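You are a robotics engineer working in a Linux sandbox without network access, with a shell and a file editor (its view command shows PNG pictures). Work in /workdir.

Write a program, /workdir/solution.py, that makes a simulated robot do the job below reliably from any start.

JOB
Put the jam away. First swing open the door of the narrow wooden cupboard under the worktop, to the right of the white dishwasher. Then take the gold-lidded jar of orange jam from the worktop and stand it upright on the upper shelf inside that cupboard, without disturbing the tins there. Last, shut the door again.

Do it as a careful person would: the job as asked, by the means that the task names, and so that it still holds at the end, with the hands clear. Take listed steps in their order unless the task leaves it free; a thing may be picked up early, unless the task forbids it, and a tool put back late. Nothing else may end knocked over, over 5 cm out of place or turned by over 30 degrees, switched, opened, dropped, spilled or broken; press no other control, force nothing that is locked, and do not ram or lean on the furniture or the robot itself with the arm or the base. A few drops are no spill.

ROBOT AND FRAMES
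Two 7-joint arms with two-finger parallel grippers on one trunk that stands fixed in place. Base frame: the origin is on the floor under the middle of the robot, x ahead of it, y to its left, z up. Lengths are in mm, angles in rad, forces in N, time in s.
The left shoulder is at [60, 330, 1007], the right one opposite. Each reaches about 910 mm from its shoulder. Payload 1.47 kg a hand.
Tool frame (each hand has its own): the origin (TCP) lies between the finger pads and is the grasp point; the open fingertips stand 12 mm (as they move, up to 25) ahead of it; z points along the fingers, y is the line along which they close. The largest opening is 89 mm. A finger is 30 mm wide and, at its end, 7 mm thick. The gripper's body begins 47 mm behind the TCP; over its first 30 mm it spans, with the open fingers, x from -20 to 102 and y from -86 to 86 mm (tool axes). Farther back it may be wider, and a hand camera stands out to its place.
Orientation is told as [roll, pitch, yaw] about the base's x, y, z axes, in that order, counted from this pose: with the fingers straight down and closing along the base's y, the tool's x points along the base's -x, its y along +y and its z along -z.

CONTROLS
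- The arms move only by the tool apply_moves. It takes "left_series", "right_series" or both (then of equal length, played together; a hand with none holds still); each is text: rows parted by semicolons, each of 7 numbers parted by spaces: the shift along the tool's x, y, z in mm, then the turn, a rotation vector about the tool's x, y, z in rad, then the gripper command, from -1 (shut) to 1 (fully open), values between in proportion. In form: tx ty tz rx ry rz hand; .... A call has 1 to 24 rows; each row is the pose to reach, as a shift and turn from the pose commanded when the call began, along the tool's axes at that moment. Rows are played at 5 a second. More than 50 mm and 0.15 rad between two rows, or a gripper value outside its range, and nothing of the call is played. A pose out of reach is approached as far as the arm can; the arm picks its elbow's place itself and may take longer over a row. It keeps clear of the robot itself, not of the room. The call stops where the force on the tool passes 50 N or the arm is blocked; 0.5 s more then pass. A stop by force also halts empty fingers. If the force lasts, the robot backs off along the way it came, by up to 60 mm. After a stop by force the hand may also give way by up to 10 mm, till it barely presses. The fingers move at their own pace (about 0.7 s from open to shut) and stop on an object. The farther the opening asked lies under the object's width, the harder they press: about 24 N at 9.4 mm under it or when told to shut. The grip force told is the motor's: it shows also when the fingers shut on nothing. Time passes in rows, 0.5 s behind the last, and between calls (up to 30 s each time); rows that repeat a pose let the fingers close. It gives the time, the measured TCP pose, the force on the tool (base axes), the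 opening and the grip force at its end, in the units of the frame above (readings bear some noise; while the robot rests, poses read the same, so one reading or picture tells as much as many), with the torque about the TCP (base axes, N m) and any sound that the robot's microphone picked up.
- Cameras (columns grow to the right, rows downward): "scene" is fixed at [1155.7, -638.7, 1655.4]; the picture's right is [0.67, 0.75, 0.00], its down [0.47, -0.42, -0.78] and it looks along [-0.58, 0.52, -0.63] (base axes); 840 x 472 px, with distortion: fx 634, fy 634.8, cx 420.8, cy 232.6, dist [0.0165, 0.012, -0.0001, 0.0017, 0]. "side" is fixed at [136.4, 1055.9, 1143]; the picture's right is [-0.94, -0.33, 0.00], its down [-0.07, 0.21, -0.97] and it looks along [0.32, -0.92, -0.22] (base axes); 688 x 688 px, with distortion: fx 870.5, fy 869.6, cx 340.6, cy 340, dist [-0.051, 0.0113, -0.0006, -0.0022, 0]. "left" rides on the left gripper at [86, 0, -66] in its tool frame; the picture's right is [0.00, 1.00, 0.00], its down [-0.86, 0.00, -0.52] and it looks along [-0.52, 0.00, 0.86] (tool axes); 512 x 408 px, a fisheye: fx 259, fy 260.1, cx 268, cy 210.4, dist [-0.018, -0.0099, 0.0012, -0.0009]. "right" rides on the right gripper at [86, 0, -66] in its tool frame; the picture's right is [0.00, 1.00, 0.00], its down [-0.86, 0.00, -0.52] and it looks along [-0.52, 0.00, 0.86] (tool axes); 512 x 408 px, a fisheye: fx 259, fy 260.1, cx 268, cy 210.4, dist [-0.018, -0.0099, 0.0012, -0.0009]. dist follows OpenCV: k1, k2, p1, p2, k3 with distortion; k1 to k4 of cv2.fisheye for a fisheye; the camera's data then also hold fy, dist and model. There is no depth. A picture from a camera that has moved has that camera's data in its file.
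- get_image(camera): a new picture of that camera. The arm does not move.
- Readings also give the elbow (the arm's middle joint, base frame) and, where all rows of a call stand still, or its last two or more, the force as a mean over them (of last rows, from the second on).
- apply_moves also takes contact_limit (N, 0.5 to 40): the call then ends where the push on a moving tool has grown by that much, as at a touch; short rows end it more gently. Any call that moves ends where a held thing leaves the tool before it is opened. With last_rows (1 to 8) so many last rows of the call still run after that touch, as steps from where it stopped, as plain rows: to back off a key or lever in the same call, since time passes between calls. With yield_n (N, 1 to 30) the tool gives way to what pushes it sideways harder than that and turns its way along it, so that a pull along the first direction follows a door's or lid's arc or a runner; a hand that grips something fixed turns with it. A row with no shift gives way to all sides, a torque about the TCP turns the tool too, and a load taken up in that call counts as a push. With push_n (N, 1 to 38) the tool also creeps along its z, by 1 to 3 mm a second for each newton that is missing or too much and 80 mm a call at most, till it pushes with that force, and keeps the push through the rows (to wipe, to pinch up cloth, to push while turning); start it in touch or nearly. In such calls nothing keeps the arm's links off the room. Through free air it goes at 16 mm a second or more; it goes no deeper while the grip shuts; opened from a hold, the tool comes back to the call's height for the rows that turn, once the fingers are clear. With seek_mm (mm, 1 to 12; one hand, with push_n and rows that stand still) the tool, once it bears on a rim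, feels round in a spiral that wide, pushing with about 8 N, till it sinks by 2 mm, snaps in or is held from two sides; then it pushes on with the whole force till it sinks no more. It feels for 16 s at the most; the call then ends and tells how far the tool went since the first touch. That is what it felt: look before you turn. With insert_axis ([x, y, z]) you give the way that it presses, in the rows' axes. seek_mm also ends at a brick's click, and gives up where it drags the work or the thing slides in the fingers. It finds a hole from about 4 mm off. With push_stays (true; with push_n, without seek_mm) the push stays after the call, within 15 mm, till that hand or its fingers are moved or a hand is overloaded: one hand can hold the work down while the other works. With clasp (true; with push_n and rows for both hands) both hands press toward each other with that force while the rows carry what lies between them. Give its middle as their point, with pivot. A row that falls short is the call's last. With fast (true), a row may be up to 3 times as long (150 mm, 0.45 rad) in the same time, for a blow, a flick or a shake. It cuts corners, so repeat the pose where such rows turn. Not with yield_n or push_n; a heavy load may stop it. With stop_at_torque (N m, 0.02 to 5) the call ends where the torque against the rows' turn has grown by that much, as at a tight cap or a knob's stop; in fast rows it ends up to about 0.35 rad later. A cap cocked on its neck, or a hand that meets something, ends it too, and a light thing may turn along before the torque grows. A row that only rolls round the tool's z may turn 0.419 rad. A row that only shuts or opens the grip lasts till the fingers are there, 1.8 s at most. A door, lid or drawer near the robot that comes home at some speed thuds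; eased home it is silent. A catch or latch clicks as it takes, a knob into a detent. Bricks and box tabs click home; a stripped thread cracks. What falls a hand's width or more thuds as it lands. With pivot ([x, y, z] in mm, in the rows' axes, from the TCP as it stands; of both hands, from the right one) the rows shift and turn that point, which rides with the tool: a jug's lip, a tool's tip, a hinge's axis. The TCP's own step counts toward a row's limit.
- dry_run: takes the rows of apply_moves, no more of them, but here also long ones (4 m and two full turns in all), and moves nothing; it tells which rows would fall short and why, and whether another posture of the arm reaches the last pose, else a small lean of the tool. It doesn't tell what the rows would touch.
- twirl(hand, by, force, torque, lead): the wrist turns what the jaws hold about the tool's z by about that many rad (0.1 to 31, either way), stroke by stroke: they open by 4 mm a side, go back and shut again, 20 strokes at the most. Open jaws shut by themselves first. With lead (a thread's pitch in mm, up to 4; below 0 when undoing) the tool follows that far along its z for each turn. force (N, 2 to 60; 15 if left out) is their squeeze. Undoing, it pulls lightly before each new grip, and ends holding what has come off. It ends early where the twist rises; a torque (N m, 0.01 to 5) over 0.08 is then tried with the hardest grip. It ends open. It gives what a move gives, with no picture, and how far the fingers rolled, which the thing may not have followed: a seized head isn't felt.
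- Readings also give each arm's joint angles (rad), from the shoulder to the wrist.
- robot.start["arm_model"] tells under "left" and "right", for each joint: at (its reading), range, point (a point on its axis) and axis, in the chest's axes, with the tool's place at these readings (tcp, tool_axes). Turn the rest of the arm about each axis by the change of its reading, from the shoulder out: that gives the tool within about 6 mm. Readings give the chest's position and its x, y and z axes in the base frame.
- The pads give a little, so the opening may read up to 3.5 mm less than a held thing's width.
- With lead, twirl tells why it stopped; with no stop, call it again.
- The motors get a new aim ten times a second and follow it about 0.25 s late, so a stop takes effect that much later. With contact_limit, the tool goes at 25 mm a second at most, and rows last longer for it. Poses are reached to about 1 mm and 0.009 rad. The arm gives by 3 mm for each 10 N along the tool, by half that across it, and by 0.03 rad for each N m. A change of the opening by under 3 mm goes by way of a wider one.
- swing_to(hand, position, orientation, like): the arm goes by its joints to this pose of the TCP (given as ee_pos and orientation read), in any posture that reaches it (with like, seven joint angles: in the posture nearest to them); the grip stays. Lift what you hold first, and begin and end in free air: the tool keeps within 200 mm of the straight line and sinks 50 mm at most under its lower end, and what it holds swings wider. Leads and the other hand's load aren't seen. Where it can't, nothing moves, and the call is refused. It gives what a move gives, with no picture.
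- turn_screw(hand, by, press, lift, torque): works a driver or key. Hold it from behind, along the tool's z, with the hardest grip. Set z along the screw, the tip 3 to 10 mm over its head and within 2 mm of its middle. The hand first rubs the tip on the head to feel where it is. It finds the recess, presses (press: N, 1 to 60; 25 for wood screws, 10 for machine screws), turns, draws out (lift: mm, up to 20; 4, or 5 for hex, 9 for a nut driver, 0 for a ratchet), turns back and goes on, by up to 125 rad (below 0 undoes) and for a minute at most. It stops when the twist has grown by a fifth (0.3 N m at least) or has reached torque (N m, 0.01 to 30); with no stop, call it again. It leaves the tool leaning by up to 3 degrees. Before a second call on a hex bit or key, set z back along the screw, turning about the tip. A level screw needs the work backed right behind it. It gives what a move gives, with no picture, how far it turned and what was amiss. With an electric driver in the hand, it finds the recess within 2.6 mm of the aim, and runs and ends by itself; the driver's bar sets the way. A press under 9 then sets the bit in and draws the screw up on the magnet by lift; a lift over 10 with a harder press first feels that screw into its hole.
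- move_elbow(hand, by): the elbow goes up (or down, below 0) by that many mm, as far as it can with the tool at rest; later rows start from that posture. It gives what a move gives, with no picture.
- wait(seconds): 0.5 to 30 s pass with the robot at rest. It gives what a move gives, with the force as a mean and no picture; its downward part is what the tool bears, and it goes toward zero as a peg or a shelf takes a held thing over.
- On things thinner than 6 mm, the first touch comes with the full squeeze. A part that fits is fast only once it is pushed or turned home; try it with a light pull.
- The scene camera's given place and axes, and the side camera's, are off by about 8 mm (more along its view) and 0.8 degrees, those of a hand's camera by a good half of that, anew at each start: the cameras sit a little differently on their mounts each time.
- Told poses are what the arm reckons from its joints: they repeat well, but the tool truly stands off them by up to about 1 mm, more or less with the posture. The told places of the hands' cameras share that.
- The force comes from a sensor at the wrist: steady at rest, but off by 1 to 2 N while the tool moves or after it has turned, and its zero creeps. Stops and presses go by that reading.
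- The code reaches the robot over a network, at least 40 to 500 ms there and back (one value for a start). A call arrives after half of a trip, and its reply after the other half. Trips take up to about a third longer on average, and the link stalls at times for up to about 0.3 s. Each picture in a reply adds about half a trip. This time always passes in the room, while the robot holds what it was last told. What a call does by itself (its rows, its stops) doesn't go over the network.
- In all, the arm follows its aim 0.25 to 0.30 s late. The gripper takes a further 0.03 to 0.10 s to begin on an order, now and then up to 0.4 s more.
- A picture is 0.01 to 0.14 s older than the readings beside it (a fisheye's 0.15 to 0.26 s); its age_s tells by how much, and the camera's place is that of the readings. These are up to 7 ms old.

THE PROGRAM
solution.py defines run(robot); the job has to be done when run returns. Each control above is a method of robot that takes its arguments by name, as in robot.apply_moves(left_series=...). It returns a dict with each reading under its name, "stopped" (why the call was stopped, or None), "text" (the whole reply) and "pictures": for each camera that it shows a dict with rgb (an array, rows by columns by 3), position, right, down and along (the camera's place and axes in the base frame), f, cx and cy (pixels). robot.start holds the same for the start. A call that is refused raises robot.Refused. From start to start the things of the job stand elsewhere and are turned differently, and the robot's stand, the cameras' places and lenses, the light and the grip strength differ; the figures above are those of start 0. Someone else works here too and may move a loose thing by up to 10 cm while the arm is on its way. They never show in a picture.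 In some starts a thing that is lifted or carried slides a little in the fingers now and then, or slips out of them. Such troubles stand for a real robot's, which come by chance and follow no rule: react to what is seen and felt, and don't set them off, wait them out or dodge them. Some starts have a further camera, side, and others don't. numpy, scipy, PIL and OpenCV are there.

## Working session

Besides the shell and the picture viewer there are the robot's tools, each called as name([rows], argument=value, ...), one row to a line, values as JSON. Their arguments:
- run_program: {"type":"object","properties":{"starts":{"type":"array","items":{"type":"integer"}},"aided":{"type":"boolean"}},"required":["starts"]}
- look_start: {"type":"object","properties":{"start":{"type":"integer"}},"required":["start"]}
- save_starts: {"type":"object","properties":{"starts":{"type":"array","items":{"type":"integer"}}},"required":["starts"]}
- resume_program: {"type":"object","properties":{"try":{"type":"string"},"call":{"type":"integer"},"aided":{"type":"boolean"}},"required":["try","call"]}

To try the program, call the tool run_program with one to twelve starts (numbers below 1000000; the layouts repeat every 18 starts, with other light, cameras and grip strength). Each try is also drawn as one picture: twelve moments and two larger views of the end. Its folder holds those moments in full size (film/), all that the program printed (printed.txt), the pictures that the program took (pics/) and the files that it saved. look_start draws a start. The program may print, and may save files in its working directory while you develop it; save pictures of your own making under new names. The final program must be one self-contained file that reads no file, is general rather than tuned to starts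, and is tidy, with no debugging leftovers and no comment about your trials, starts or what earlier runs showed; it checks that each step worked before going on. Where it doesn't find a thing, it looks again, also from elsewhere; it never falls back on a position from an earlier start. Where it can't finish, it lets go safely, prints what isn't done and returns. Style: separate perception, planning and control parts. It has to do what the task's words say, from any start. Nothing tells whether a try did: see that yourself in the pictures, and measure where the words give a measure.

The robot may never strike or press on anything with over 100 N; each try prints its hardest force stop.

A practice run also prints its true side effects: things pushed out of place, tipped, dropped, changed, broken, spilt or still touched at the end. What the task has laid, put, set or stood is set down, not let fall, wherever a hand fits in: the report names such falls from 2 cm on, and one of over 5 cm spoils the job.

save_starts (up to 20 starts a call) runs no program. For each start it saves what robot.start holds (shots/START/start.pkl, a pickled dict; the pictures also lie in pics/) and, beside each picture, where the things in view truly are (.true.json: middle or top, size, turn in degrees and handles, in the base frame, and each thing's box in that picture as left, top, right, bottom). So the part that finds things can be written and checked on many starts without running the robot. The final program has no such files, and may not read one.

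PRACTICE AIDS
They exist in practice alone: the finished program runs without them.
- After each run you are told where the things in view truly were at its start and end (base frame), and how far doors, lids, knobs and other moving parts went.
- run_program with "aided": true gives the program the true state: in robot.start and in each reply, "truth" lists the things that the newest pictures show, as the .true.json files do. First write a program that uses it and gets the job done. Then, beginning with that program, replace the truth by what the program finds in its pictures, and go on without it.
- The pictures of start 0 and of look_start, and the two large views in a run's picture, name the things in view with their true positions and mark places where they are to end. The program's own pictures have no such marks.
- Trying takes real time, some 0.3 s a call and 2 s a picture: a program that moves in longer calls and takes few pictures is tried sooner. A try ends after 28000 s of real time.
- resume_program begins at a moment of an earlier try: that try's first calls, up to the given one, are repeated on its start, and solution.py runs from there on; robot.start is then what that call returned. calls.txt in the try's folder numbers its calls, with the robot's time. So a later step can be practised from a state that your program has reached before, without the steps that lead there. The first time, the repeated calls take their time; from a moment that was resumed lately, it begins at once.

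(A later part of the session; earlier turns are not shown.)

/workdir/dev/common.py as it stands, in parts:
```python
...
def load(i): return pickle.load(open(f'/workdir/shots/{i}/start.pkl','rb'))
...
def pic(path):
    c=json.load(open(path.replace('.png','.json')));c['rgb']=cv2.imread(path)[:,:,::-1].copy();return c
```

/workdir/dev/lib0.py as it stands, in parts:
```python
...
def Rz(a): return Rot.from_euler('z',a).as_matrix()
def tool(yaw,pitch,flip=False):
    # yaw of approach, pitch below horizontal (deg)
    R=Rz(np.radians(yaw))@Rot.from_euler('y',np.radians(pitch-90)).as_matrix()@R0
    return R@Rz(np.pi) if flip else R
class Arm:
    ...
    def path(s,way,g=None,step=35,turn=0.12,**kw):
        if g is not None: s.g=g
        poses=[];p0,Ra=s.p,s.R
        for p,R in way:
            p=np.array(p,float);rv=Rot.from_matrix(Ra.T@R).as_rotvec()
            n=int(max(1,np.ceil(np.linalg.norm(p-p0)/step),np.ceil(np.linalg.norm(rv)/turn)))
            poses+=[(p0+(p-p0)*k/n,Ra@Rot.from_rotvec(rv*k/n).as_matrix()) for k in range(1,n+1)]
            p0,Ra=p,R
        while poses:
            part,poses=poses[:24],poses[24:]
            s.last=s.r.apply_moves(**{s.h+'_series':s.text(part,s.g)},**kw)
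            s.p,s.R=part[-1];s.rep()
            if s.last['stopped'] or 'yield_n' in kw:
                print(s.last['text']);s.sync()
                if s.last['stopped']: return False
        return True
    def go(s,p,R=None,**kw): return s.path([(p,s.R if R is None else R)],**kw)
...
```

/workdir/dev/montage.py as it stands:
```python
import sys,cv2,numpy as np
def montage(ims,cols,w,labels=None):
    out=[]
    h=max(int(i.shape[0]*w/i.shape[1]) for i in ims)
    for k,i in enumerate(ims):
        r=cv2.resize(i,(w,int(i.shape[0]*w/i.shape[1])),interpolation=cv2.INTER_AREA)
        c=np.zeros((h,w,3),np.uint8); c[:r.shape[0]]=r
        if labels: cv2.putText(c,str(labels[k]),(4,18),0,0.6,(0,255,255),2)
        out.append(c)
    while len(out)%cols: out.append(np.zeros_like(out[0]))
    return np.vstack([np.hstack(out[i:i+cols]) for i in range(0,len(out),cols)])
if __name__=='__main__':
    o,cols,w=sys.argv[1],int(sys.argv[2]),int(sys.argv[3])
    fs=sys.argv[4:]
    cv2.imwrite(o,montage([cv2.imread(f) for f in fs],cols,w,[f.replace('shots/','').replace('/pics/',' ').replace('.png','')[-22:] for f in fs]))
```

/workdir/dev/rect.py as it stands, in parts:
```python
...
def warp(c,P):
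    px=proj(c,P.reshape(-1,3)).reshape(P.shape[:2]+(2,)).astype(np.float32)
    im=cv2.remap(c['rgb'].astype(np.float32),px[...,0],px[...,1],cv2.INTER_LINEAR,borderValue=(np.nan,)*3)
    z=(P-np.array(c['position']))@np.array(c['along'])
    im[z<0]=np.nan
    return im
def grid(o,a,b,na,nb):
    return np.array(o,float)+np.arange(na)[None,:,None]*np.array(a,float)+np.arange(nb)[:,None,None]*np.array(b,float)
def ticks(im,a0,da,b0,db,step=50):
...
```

View /workdir/runs/002_start0/film.png

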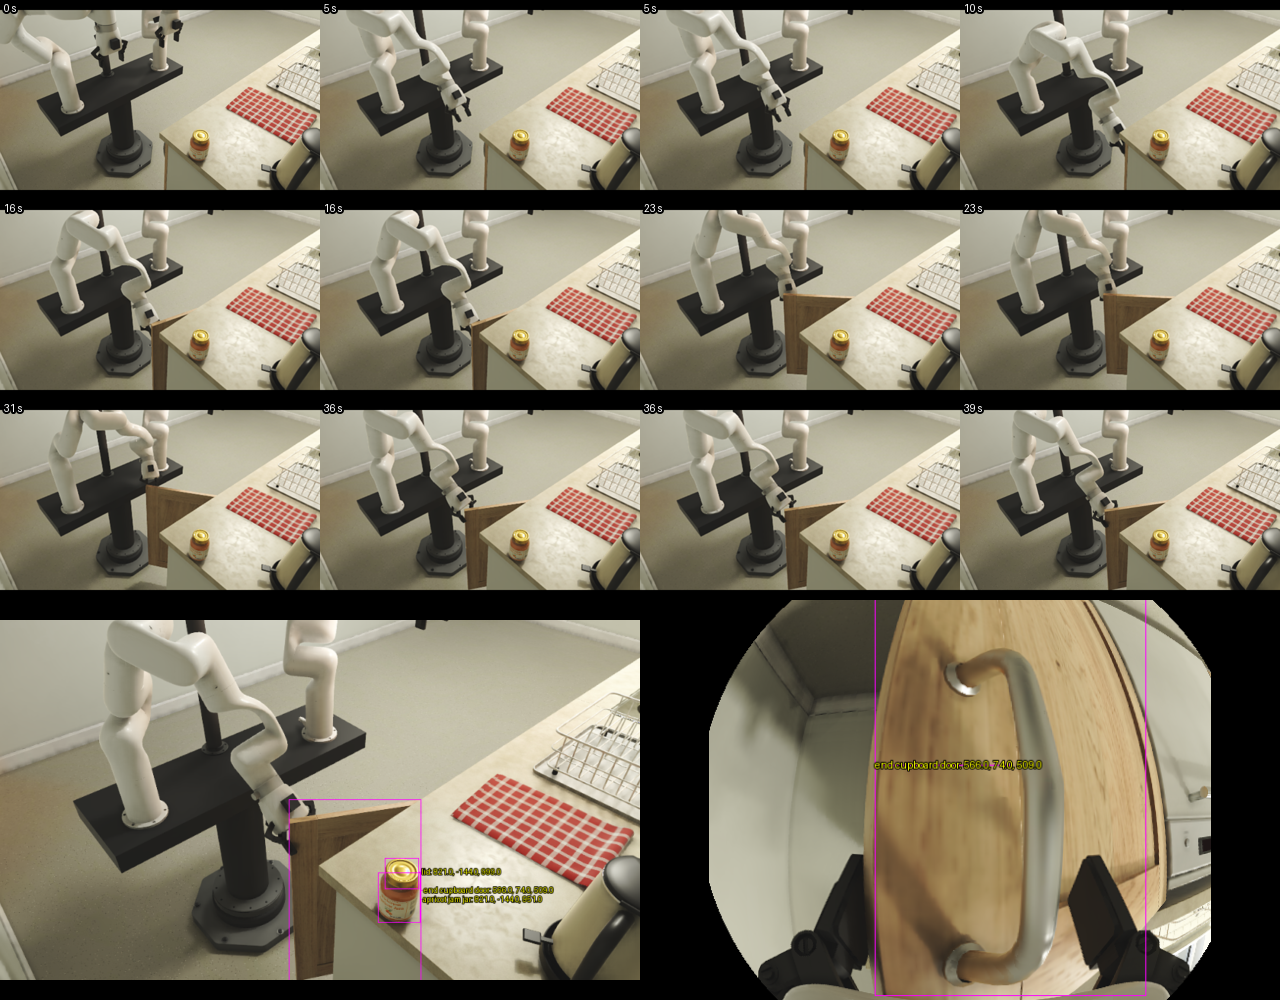

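```bash
cd /workdir && sed -n 14,19p runs/002_start0/calls.txt; sed -i "s/print(s.last\['text'\]);s.sync()/s.sync()/" dev/lib0.py; cat dev/lib0.py > solution.py; cat >> solution.py <<'E'
def run(robot):
    o,yaw=np.array([665,275,0.]),0
    K=lambda *p:o+Rz(np.radians(yaw))@np.array(p,float)
    D=lambda th,*p:o+Rz(np.radians(yaw-th))@np.array(p,float)
    a=Arm(robot,'right');a.g=0
    a.go(a.p+[0,0,150])
    a.go(D(55,9,-330,940),tool(yaw-55+90,90),g=0.5)
    a.go(D(55,9,-330,865),step=15)
    robot.get_image(camera='right')
    a.path([(D(th,9,-330,865),tool(yaw-th+90,90)) for th in range(60,100,5)],step=15)
    a.go(a.p+[0,0,80])
    robot.wait(seconds=3)
    a.go(K(-250,-300,945),tool(yaw,45),g=1)
    robot.get_image(camera='right')
    for p,y,pt in [((-200,-350,760),10,45),((-100,-300,760),10,45),((-100,-150,760),10,45),((-100,-150,660),10,45),((-100,-300,660),10,45),((-100,-300,560),10,45)]:
        if not a.go(K(*p),tool(yaw+y,pt)): return
        robot.get_image(camera='right')
    robot.get_image(camera='scene')
E
```

```text
14 25.1 s apply_moves
15 26.5 s apply_moves
16 27.8 s apply_moves
17 31.4 s wait
18 33.8 s apply_moves
19 36.5 s apply_moves
```

resume_program(try="002_start0", call=16, aided=true)

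```text
start 0: the program ran to its end; ended at 58 s after 22 calls; force stops 0; side effects: none; picture: runs/003_start0/film.png
truly, at the start (base frame, mm): end cupboard door middle [674.0, 51.0, 509.0], turned to 0.0 degrees (shut 0.0, open 108.0); apricot jam jar middle [821.0, -144.0, 951.0], turned 13.0 degrees
truly, at the end (base frame, mm): end cupboard door middle [441.0, 289.0, 509.0], turned to 95.8 degrees (shut 0.0, open 108.0); apricot jam jar middle [821.0, -144.0, 951.0], turned 13.0 degrees; top end cupboard shelf top [962.0, 52.0, 519.0], turned -90.0 degrees; tea tin middle [831.0, 74.0, 575.0], turned -77.0 degrees; lid middle [831.0, 74.0, 626.0], turned -77.0 degrees; dishwasher start button middle [657.0, 340.0, 771.0], slid to -0.0 (shut 0.0, open 2.0); tea tin middle [996.0, 23.0, 575.0], turned -90.0 degrees; lid middle [996.0, 23.0, 626.0], turned -90.0 degrees
truly, parts that move: end cupboard door turns from 0 (shut) to 108 (open) degrees: 0 at the start, 0 to 95.8 on the way, 95.8 at the end; dishwasher start button slides from 0 (shut) to 2 (open) mm: -0 at the start, -0 to -0 on the way, -0 at the end
005] F [-0.2, 0.0, -0.8] T [0.01, -0.05, 0.0] op 66.4 0.0 q [0.833, 0.237, 0.045, 1.822, -0.003, 1.087, -2.88] el [139.1, -239.9, 1279.0] None None [55.3] []
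 right t 34.3 p [400.3  79.3 864.3] err [ 0.46  0.95 -0.7 ] [-0.001, 0.008, 0.004] F [-0.3, -0.2, -0.7] T [0.02, -0.06, -0.01] op 66.4 0.2 q [0.883, 0.325, -0.009, 1.929, 0.01, 0.894, -2.889] el [151.0, -219.8, 1268.1] None None [55.3] []
 right t 38.5 p [336.1 295.6 864.8] err [ 0.63  0.8  -0.2 ] [-0.005, 0.004, 0.005] F [-0.1, 0.2, 0.2] T [-0.01, -0.02, 0.0] op 66.4 0.0 q [1.178, 0.888, -0.045, 1.018, 0.038, 1.243, -1.922] el [161.8, -90.0, 1151.1] None None [93.4] []
 right t 39.8 p [336.6 295.7 943.6] err [ 1.13  0.9  -1.4 ] [-0.005, 0.003, 0.007] F [0.2, 0.1, -0.5] T [-0.02, 0.04, 0.01] op 66.4 0.0 q [1.166, 0.887, -0.028, 0.792, 0.024, 1.466, -1.915] el [164.0, -90.7, 1150.9] None None [95.8] []
 right t 46.2 p [415.9 -23.9 944.5] err [ 0.9  1.1 -0.5] [-0.0, 0.009, 0.005] F [0.1, -1.1, 0.8] T [0.11, 0.09, 0.11] op 88.8 0.0 q [1.183, -0.195, -0.297, 2.489, -1.222, 0.668, -1.323] el [71.1, -343.0, 1304.0] None None [95.8] []
 right t 48.4 p [465.3 -73.4 759.4] err [ 0.3  1.6 -0.6] [-0.003, 0.001, 0.001] F [-0.4, -0.7, 0.5] T [0.09, 0.02, 0.06] op 88.8 0.1 q [0.991, 0.365, -0.363, 2.37, -2.416, 0.356, -0.26] el [158.1, -214.2, 1263.1] None None [95.8] []
 right t 50.1 p [565.7 -23.4 758.3] err [ 0.7  1.6 -1.7] [-0.004, 0.003, -0.0] F [-0.5, -1.0, 1.2] T [0.09, 0.05, 0.1] op 88.8 0.2 q [0.934, 0.635, -0.41, 1.944, -2.274, 0.152, -0.394] el [202.8, -172.0, 1214.0] None None [95.8] []
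 right t 52.0 p [565.7 125.4 758.5] err [ 0.7  0.4 -1.5] [-0.005, 0.002, -0.001] F [-0.1, -1.5, 0.2] T [0.16, 0.01, 0.15] op 88.8 0.0 q [1.112, 0.836, -0.435, 1.695, -1.316, 0.187, -1.15] el [190.1, -115.8, 1167.9] None None [95.8] []
 right t 53.7 p [564.6 126.3 657.8] err [-0.4  1.3 -2.2] [-0.004, 0.002, -0.0] F [-0.4, -1.3, 0.7] T [0.13, 0.03, 0.12] op 88.8 0.0 q [1.145, 1.124, -0.508, 1.508, -1.482, 0.117, -0.827] el [200.0, -82.2, 1092.0] None None [95.8] []
 right t 55.9 p [565.5 -23.9 658.2] err [ 0.5  1.1 -1.8] [-0.002, 0.003, 0.002] F [-0.1, -1.4, 0.5] T [0.13, 0.03, 0.14] op 88.8 0.1 q [0.932, 0.904, -0.36, 1.813, -2.524, 0.253, -0.03] el [230.1, -131.9, 1150.0] None None [95.8] []
 right t 57.6 p [564.9 -23.8 559.3] err [-0.1  1.2 -0.7] [-0.001, 0.001, 0.005] F [-0.3, -0.9, 0.5] T [0.1, 0.01, 0.09] op 88.8 0.0 q [0.869, 1.171, -0.278, 1.639, -2.543, 0.358, 0.033] el [258.1, -118.0, 1073.9] None None [95.8] []
```

```bash
cd /workdir && ls runs/003_start0/pics/*.png; python3 dev/montage.py dev/o.png 3 512 $(ls runs/003_start0/pics/*right.png | tail -8) $(ls runs/003_start0/pics/*scene.png | tail -1)
```

```text
runs/003_start0/pics/026_right.png
runs/003_start0/pics/033_right.png
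runs/003_start0/pics/035_right.png
runs/003_start0/pics/038_right.png
runs/003_start0/pics/040_right.png
runs/003_start0/pics/043_right.png
runs/003_start0/pics/045_right.png
runs/003_start0/pics/047_right.png
runs/003_start0/pics/048_scene.png
```

View /workdir/dev/o.png

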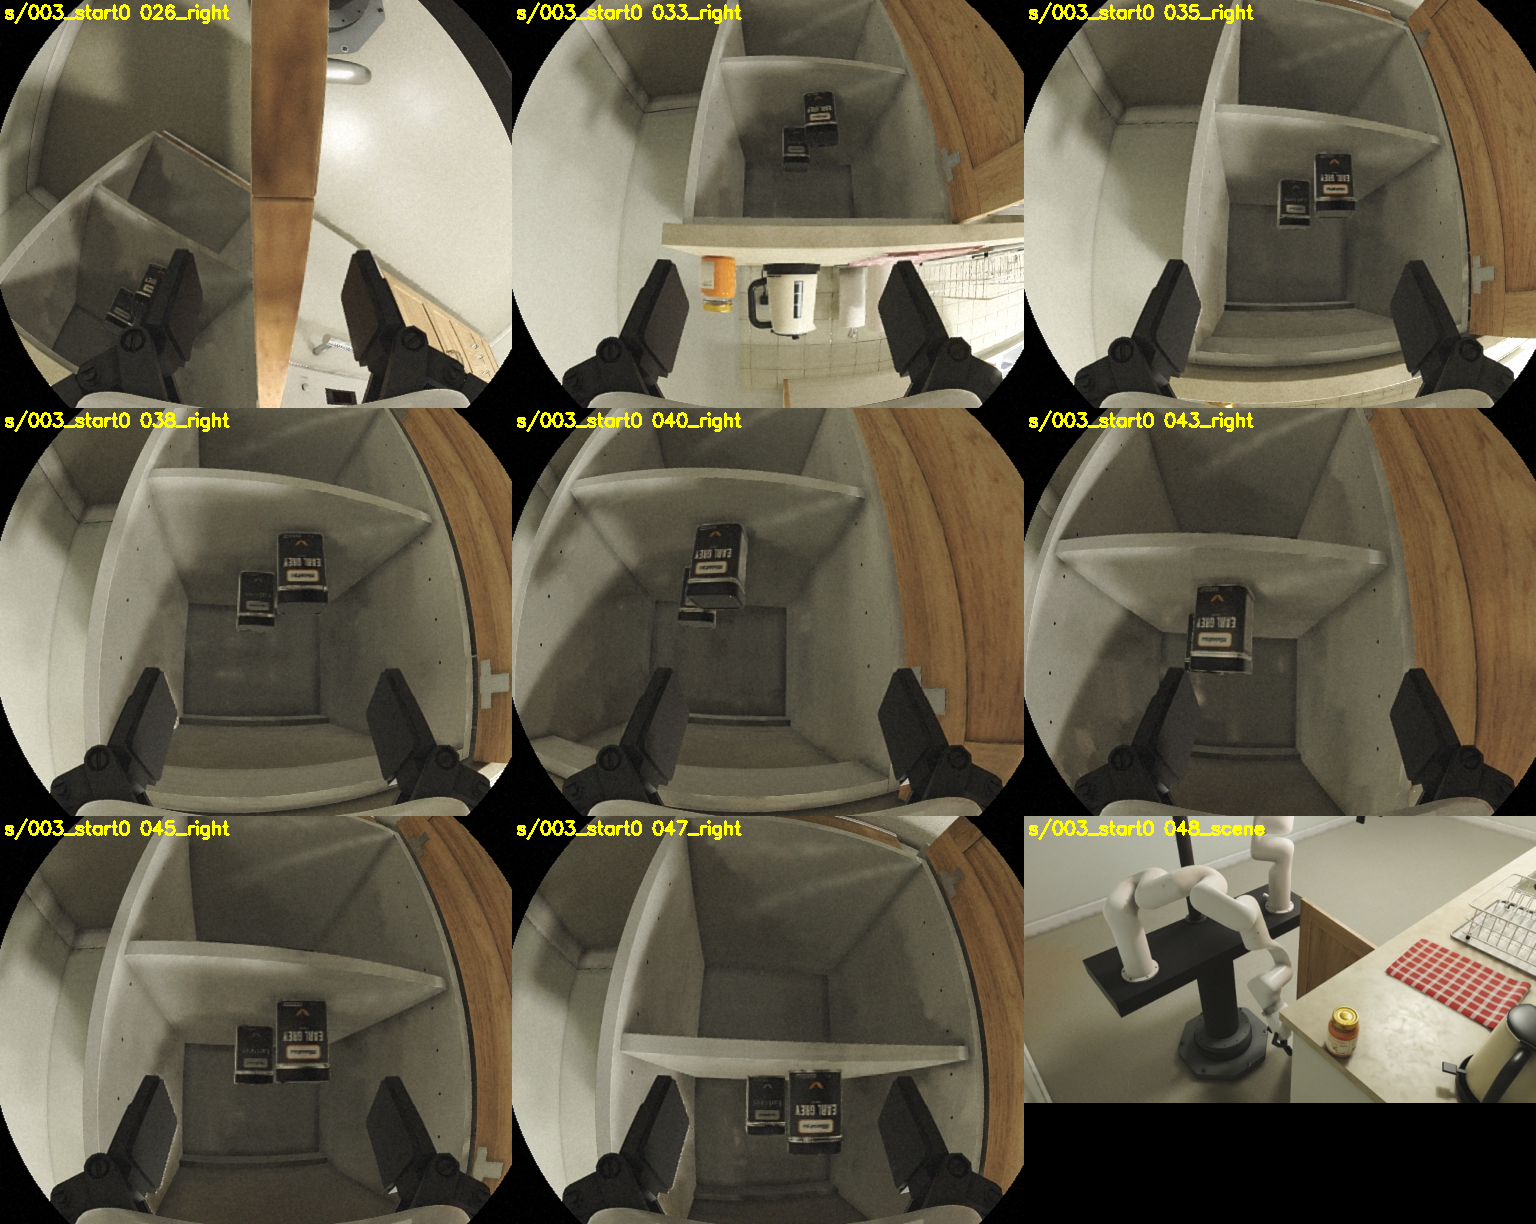

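```bash
cd /workdir/dev && cat > r2.py <<'E'
from rect import *
o=np.array([665,275,0.])
fs=sorted(glob.glob('../runs/003_start0/pics/*right.png'))
cs=[pic(f) for f in fs]
row1=[ticks(1.8*warp(cs[k],grid([450,50,519],[0,-1,0],[-1,0,0],550,500)+o),50,-1,450,-1) for k in (1,4,6)]
row2=[ticks(1.8*warp(cs[k],grid([19,50,950],[0,-1,0],[0,0,-1],550,550)+o),50,-1,950,-1) for k in (1,2,3)]
cv2.imwrite('o.png',np.vstack([np.hstack(row1),np.hstack(row2)]))
E
python3 r2.py
```

```text
(no output)
```

View /workdir/dev/o.png

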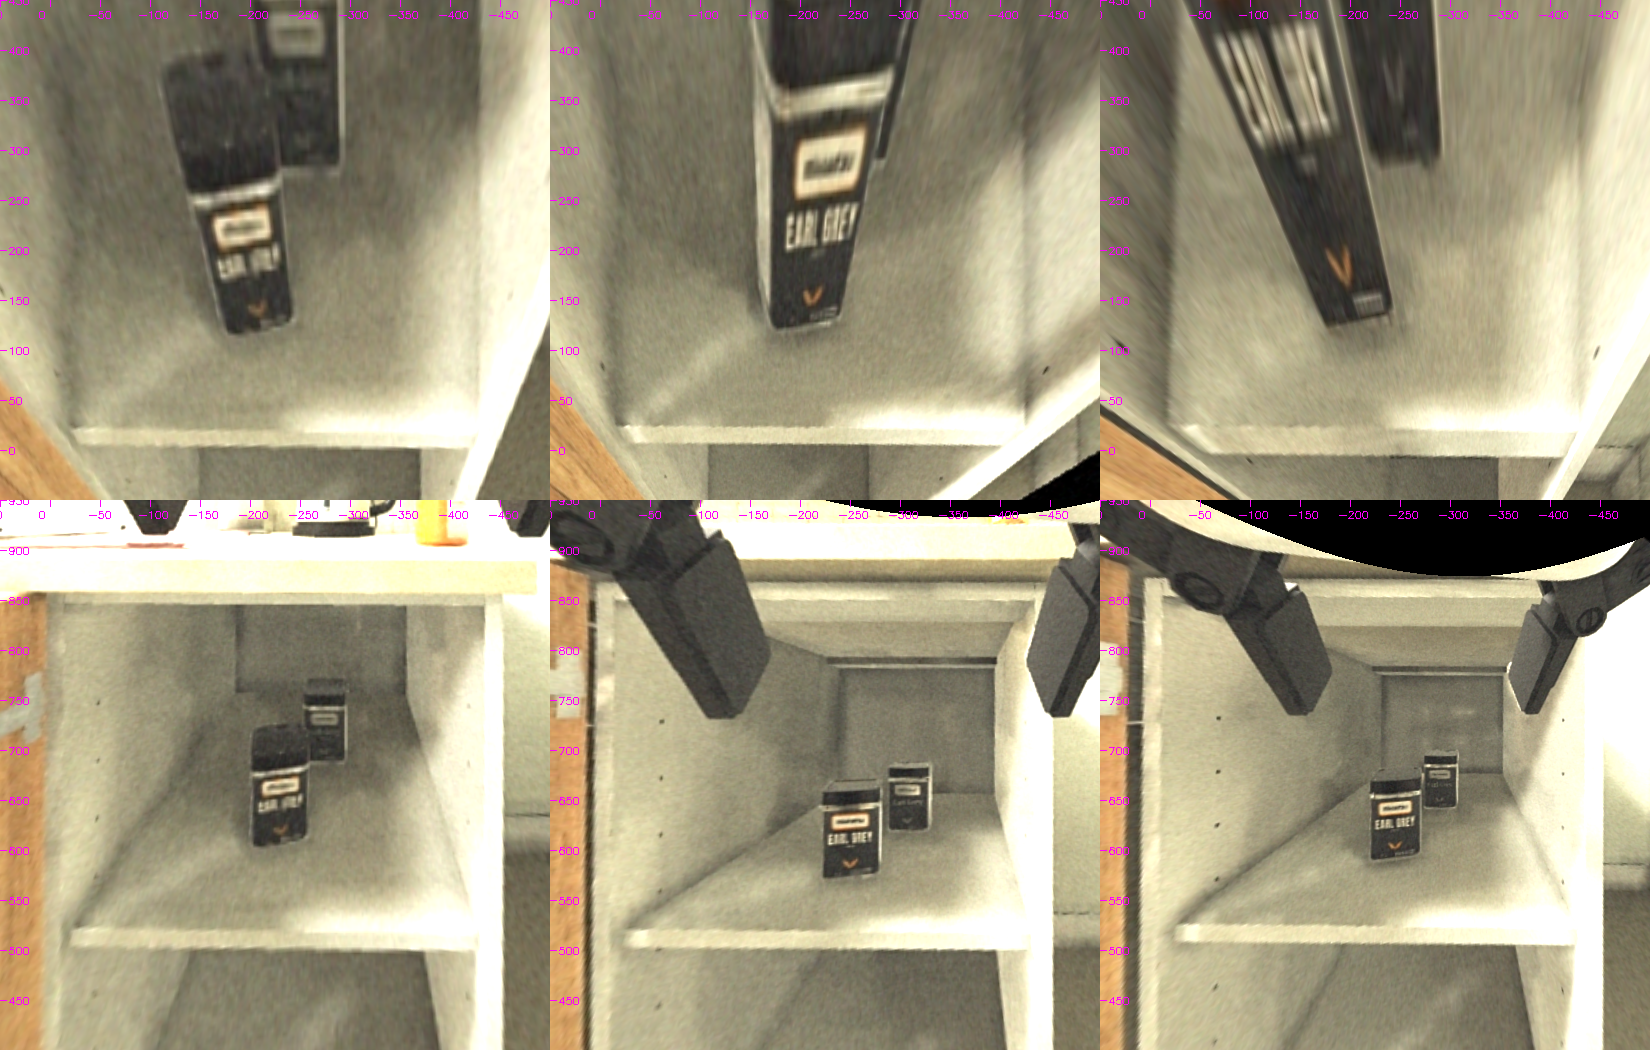

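```bash
cd /workdir/dev && cat > ik0.py <<'E'
from common import *
from lib0 import tool,Rz
import re
s=load(0);m=s['arm_model']['right']
def fk(q):
    R=np.eye(3);t=np.zeros(3);P=[];A=[]
    for k in range(7):
        a=np.array(m['axis'][k]);a=a/np.linalg.norm(a);p=np.array(m['point'][k])+[0,0,1007]
        P.append(R@p+t);A.append(R@a)
        E=Rot.from_rotvec(a*(q[k]-m['at'][k])).as_matrix()
        t=t+R@(p-E@p);R=R@E
    return R@(np.array(m['tcp'])+[0,0,1007])+t,R@np.array(m['tool_axes']).T,np.array(P),np.array(A)
def step(q,p,R,W):
    for it in range(5):
        x,Q,P,A=fk(q);e=np.r_[(p-x)/1000,Rot.from_matrix(R@Q.T).as_rotvec()]
        J=np.vstack([np.cross(A,(x-P)/1000).T,A.T])
        q=q+W*(J.T@np.linalg.solve((J*W)@J.T+1e-6*np.eye(6),e))
    return q
for f in ('002','003'):
  qs=[np.array(eval(x)) for x in re.findall(r' right t .* q (\[.*?\])',open(f'../runs/{f}_start0/printed.txt').read())]
  if f=='002': qs=[np.array(m['at'])]+qs
  for a,b in zip(qs,qs[1:]):
    p0,Ra,_,_=fk(a);p1,Rb,_,_=fk(b);rv=Rot.from_matrix(Ra.T@Rb).as_rotvec();q=a
    for k in np.linspace(0,1,21)[1:]: q=step(q,p0+(p1-p0)*k,Ra@Rot.from_rotvec(rv*k).as_matrix(),np.ones(7))
    print(b,q-b,np.linalg.norm(p1-p0).round())
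print(fk(np.zeros(7)))
m=s['arm_model']['left'];print(fk(np.zeros(7)))
E
python3 ik0.py
```

```text
[ 0.8  -0.03 -0.33  2.58 -1.94  0.36 -0.84] [ 0.04 -0.   -0.04  0.    0.    0.   -0.  ] 297.0
[ 0.68  0.49 -0.29  2.15 -2.36  0.28 -0.36] [-0.03 -0.01  0.03  0.    0.01  0.01 -0.02] 135.0
[ 0.59  0.65 -0.28  1.93 -2.36  0.2  -0.38] [ 0.01  0.   -0.01 -0.   -0.   -0.    0.01] 59.0
[ 0.59  0.65 -0.27  1.93 -2.36  0.2  -0.38] [-0. -0.  0.  0.  0.  0. -0.] 2.0
[ 0.64  0.63 -0.3   1.97 -2.36  0.22 -0.35] [-0.02 -0.01  0.03  0.    0.01  0.01 -0.02] 9.0
[ 0.68  0.6  -0.31  2.03 -2.31  0.25 -0.36] [ 0.  0. -0. -0. -0. -0.  0.] 16.0
[ 0.75  0.55 -0.33  2.13 -2.22  0.31 -0.39] [ 0.01  0.   -0.01 -0.   -0.   -0.    0.  ] 31.0
[ 0.85  0.47 -0.32  2.27 -2.04  0.41 -0.44] [ 0.01  0.   -0.01 -0.   -0.   -0.    0.  ] 52.0
[ 0.99  0.4  -0.24  2.39 -1.74  0.56 -0.5 ] [ 0.01  0.   -0.01 -0.    0.   -0.    0.  ] 72.0
[ 1.14  0.4  -0.16  2.39 -1.44  0.7  -0.54] [-0.03 -0.    0.03 -0.   -0.01  0.01  0.  ] 74.0
[ 1.22  0.46 -0.04  2.27 -1.16  0.85 -0.57] [ 0.01  0.   -0.01  0.    0.   -0.   -0.  ] 71.0
[ 1.29  0.58  0.04  2.05 -0.96  1.03 -0.59] [ 0.01 -0.   -0.01  0.    0.   -0.   -0.  ] 72.0
[ 1.29  0.58  0.04  2.05 -0.97  1.02 -0.58] [ 0. -0. -0.  0.  0. -0. -0.] 2.0
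[ 1.34  0.5   0.11  2.01 -0.87  1.17 -0.63] [ 0.   -0.   -0.01  0.    0.   -0.   -0.  ] 69.0
[ 1.   -0.5  -0.25  2.88 -1.44  0.62 -1.21] [-0.01  0.    0.01  0.    0.   -0.01 -0.  ] 268.0
[ 0.92  0.14 -0.31  2.51 -2.29  0.37 -0.42] [ 0.05  0.   -0.05 -0.   -0.   -0.01  0.01] 130.0
[ 0.91  0.2  -0.3   2.46 -2.29  0.38 -0.41] [ 0.  0. -0. -0. -0. -0.  0.] 15.0
[ 0.9   0.27 -0.28  2.43 -2.35  0.42 -0.33] [ 0.  0. -0. -0. -0. -0.  0.] 18.0
[ 0.83  0.24  0.04  1.82 -0.    1.09 -2.88] [ 0.02 -0.   -0.03 -0.    0.01  0.   -0.01] 142.0
[ 0.88  0.33 -0.01  1.93  0.01  0.89 -2.89] [-0.05  0.    0.05  0.   -0.02  0.    0.01] 76.0
[ 1.18  0.89 -0.04  1.02  0.04  1.24 -1.92] [ 0.01  0.   -0.02 -0.    0.01  0.   -0.01] 225.0
[ 1.17  0.89 -0.03  0.79  0.02  1.47 -1.92] [ 0.01  0.   -0.02 -0.    0.01  0.   -0.  ] 80.0
[ 1.18 -0.2  -0.3   2.49 -1.22  0.67 -1.32] [ 0. -0. -0. -0. -0.  0.  0.] 329.0
[ 0.99  0.36 -0.36  2.37 -2.42  0.36 -0.26] [-0.04 -0.01  0.04  0.    0.01  0.01 -0.02] 198.0
[ 0.93  0.64 -0.41  1.94 -2.27  0.15 -0.39] [-0. -0.  0.  0.  0.  0. -0.] 112.0
[ 1.11  0.84 -0.43  1.7  -1.32  0.19 -1.15] [-0.01 -0.    0.01 -0.   -0.01  0.01  0.  ] 149.0
[ 1.15  1.12 -0.51  1.51 -1.48  0.12 -0.83] [ 0.01  0.   -0.01  0.    0.01 -0.01 -0.  ] 101.0
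[ 0.93  0.9  -0.36  1.81 -2.52  0.25 -0.03] [-0. -0.  0.  0.  0.  0. -0.] 149.0
[ 0.87  1.17 -0.28  1.64 -2.54  0.36  0.03] [-0.01 -0.    0.01  0.    0.    0.   -0.01] 99.0
(array([ -40.93, -329.99, 1889.24]), array([[-1., -0., -0.],
       [ 0., -1., -0.],
       [-0., -0.,  1.]]), array([[  60.  , -330.  , 1007.  ],
       [  60.  , -330.  , 1007.  ],
       [  59.98, -329.97, 1300.01],
       [ 112.53, -329.97, 1299.99],
       [  35.06, -330.  , 1642.47],
       [  35.06, -330.  , 1642.47],
       [ -40.93, -330.  , 1739.44]]), array([[ 0.,  0.,  1.],
       [-0.,  1.,  0.],
       [ 0., -0.,  1.],
       [ 0.,  1.,  0.],
       [-0.,  0.,  1.],
       [ 0.,  1.,  0.],
       [-0., -0.,  1.]]))
(array([ -41.04,  329.96, 1889.3 ]), array([[-1.,  0.,  0.],
       [-0., -1.,  0.],
       [ 0.,  0.,  1.]]), array([[  60.  ,  330.  , 1007.  ],
       [  60.  ,  330.  , 1007.  ],
       [  60.02,  330.05, 1299.98],
       [ 112.49,  330.04, 1299.98],
       [  34.95,  330.  , 1642.5 ],
       [  34.95,  330.  , 1642.5 ],
       [ -41.05,  329.99, 1739.5 ]]), array([[ 0.,  0., -1.],
       [-0.,  1.,  0.],
       [-0., -0., -1.],
       [ 0.,  1., -0.],
       [-0., -0., -1.],
       [-0.,  1., -0.],
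       [-0., -0., -1.]]))
```

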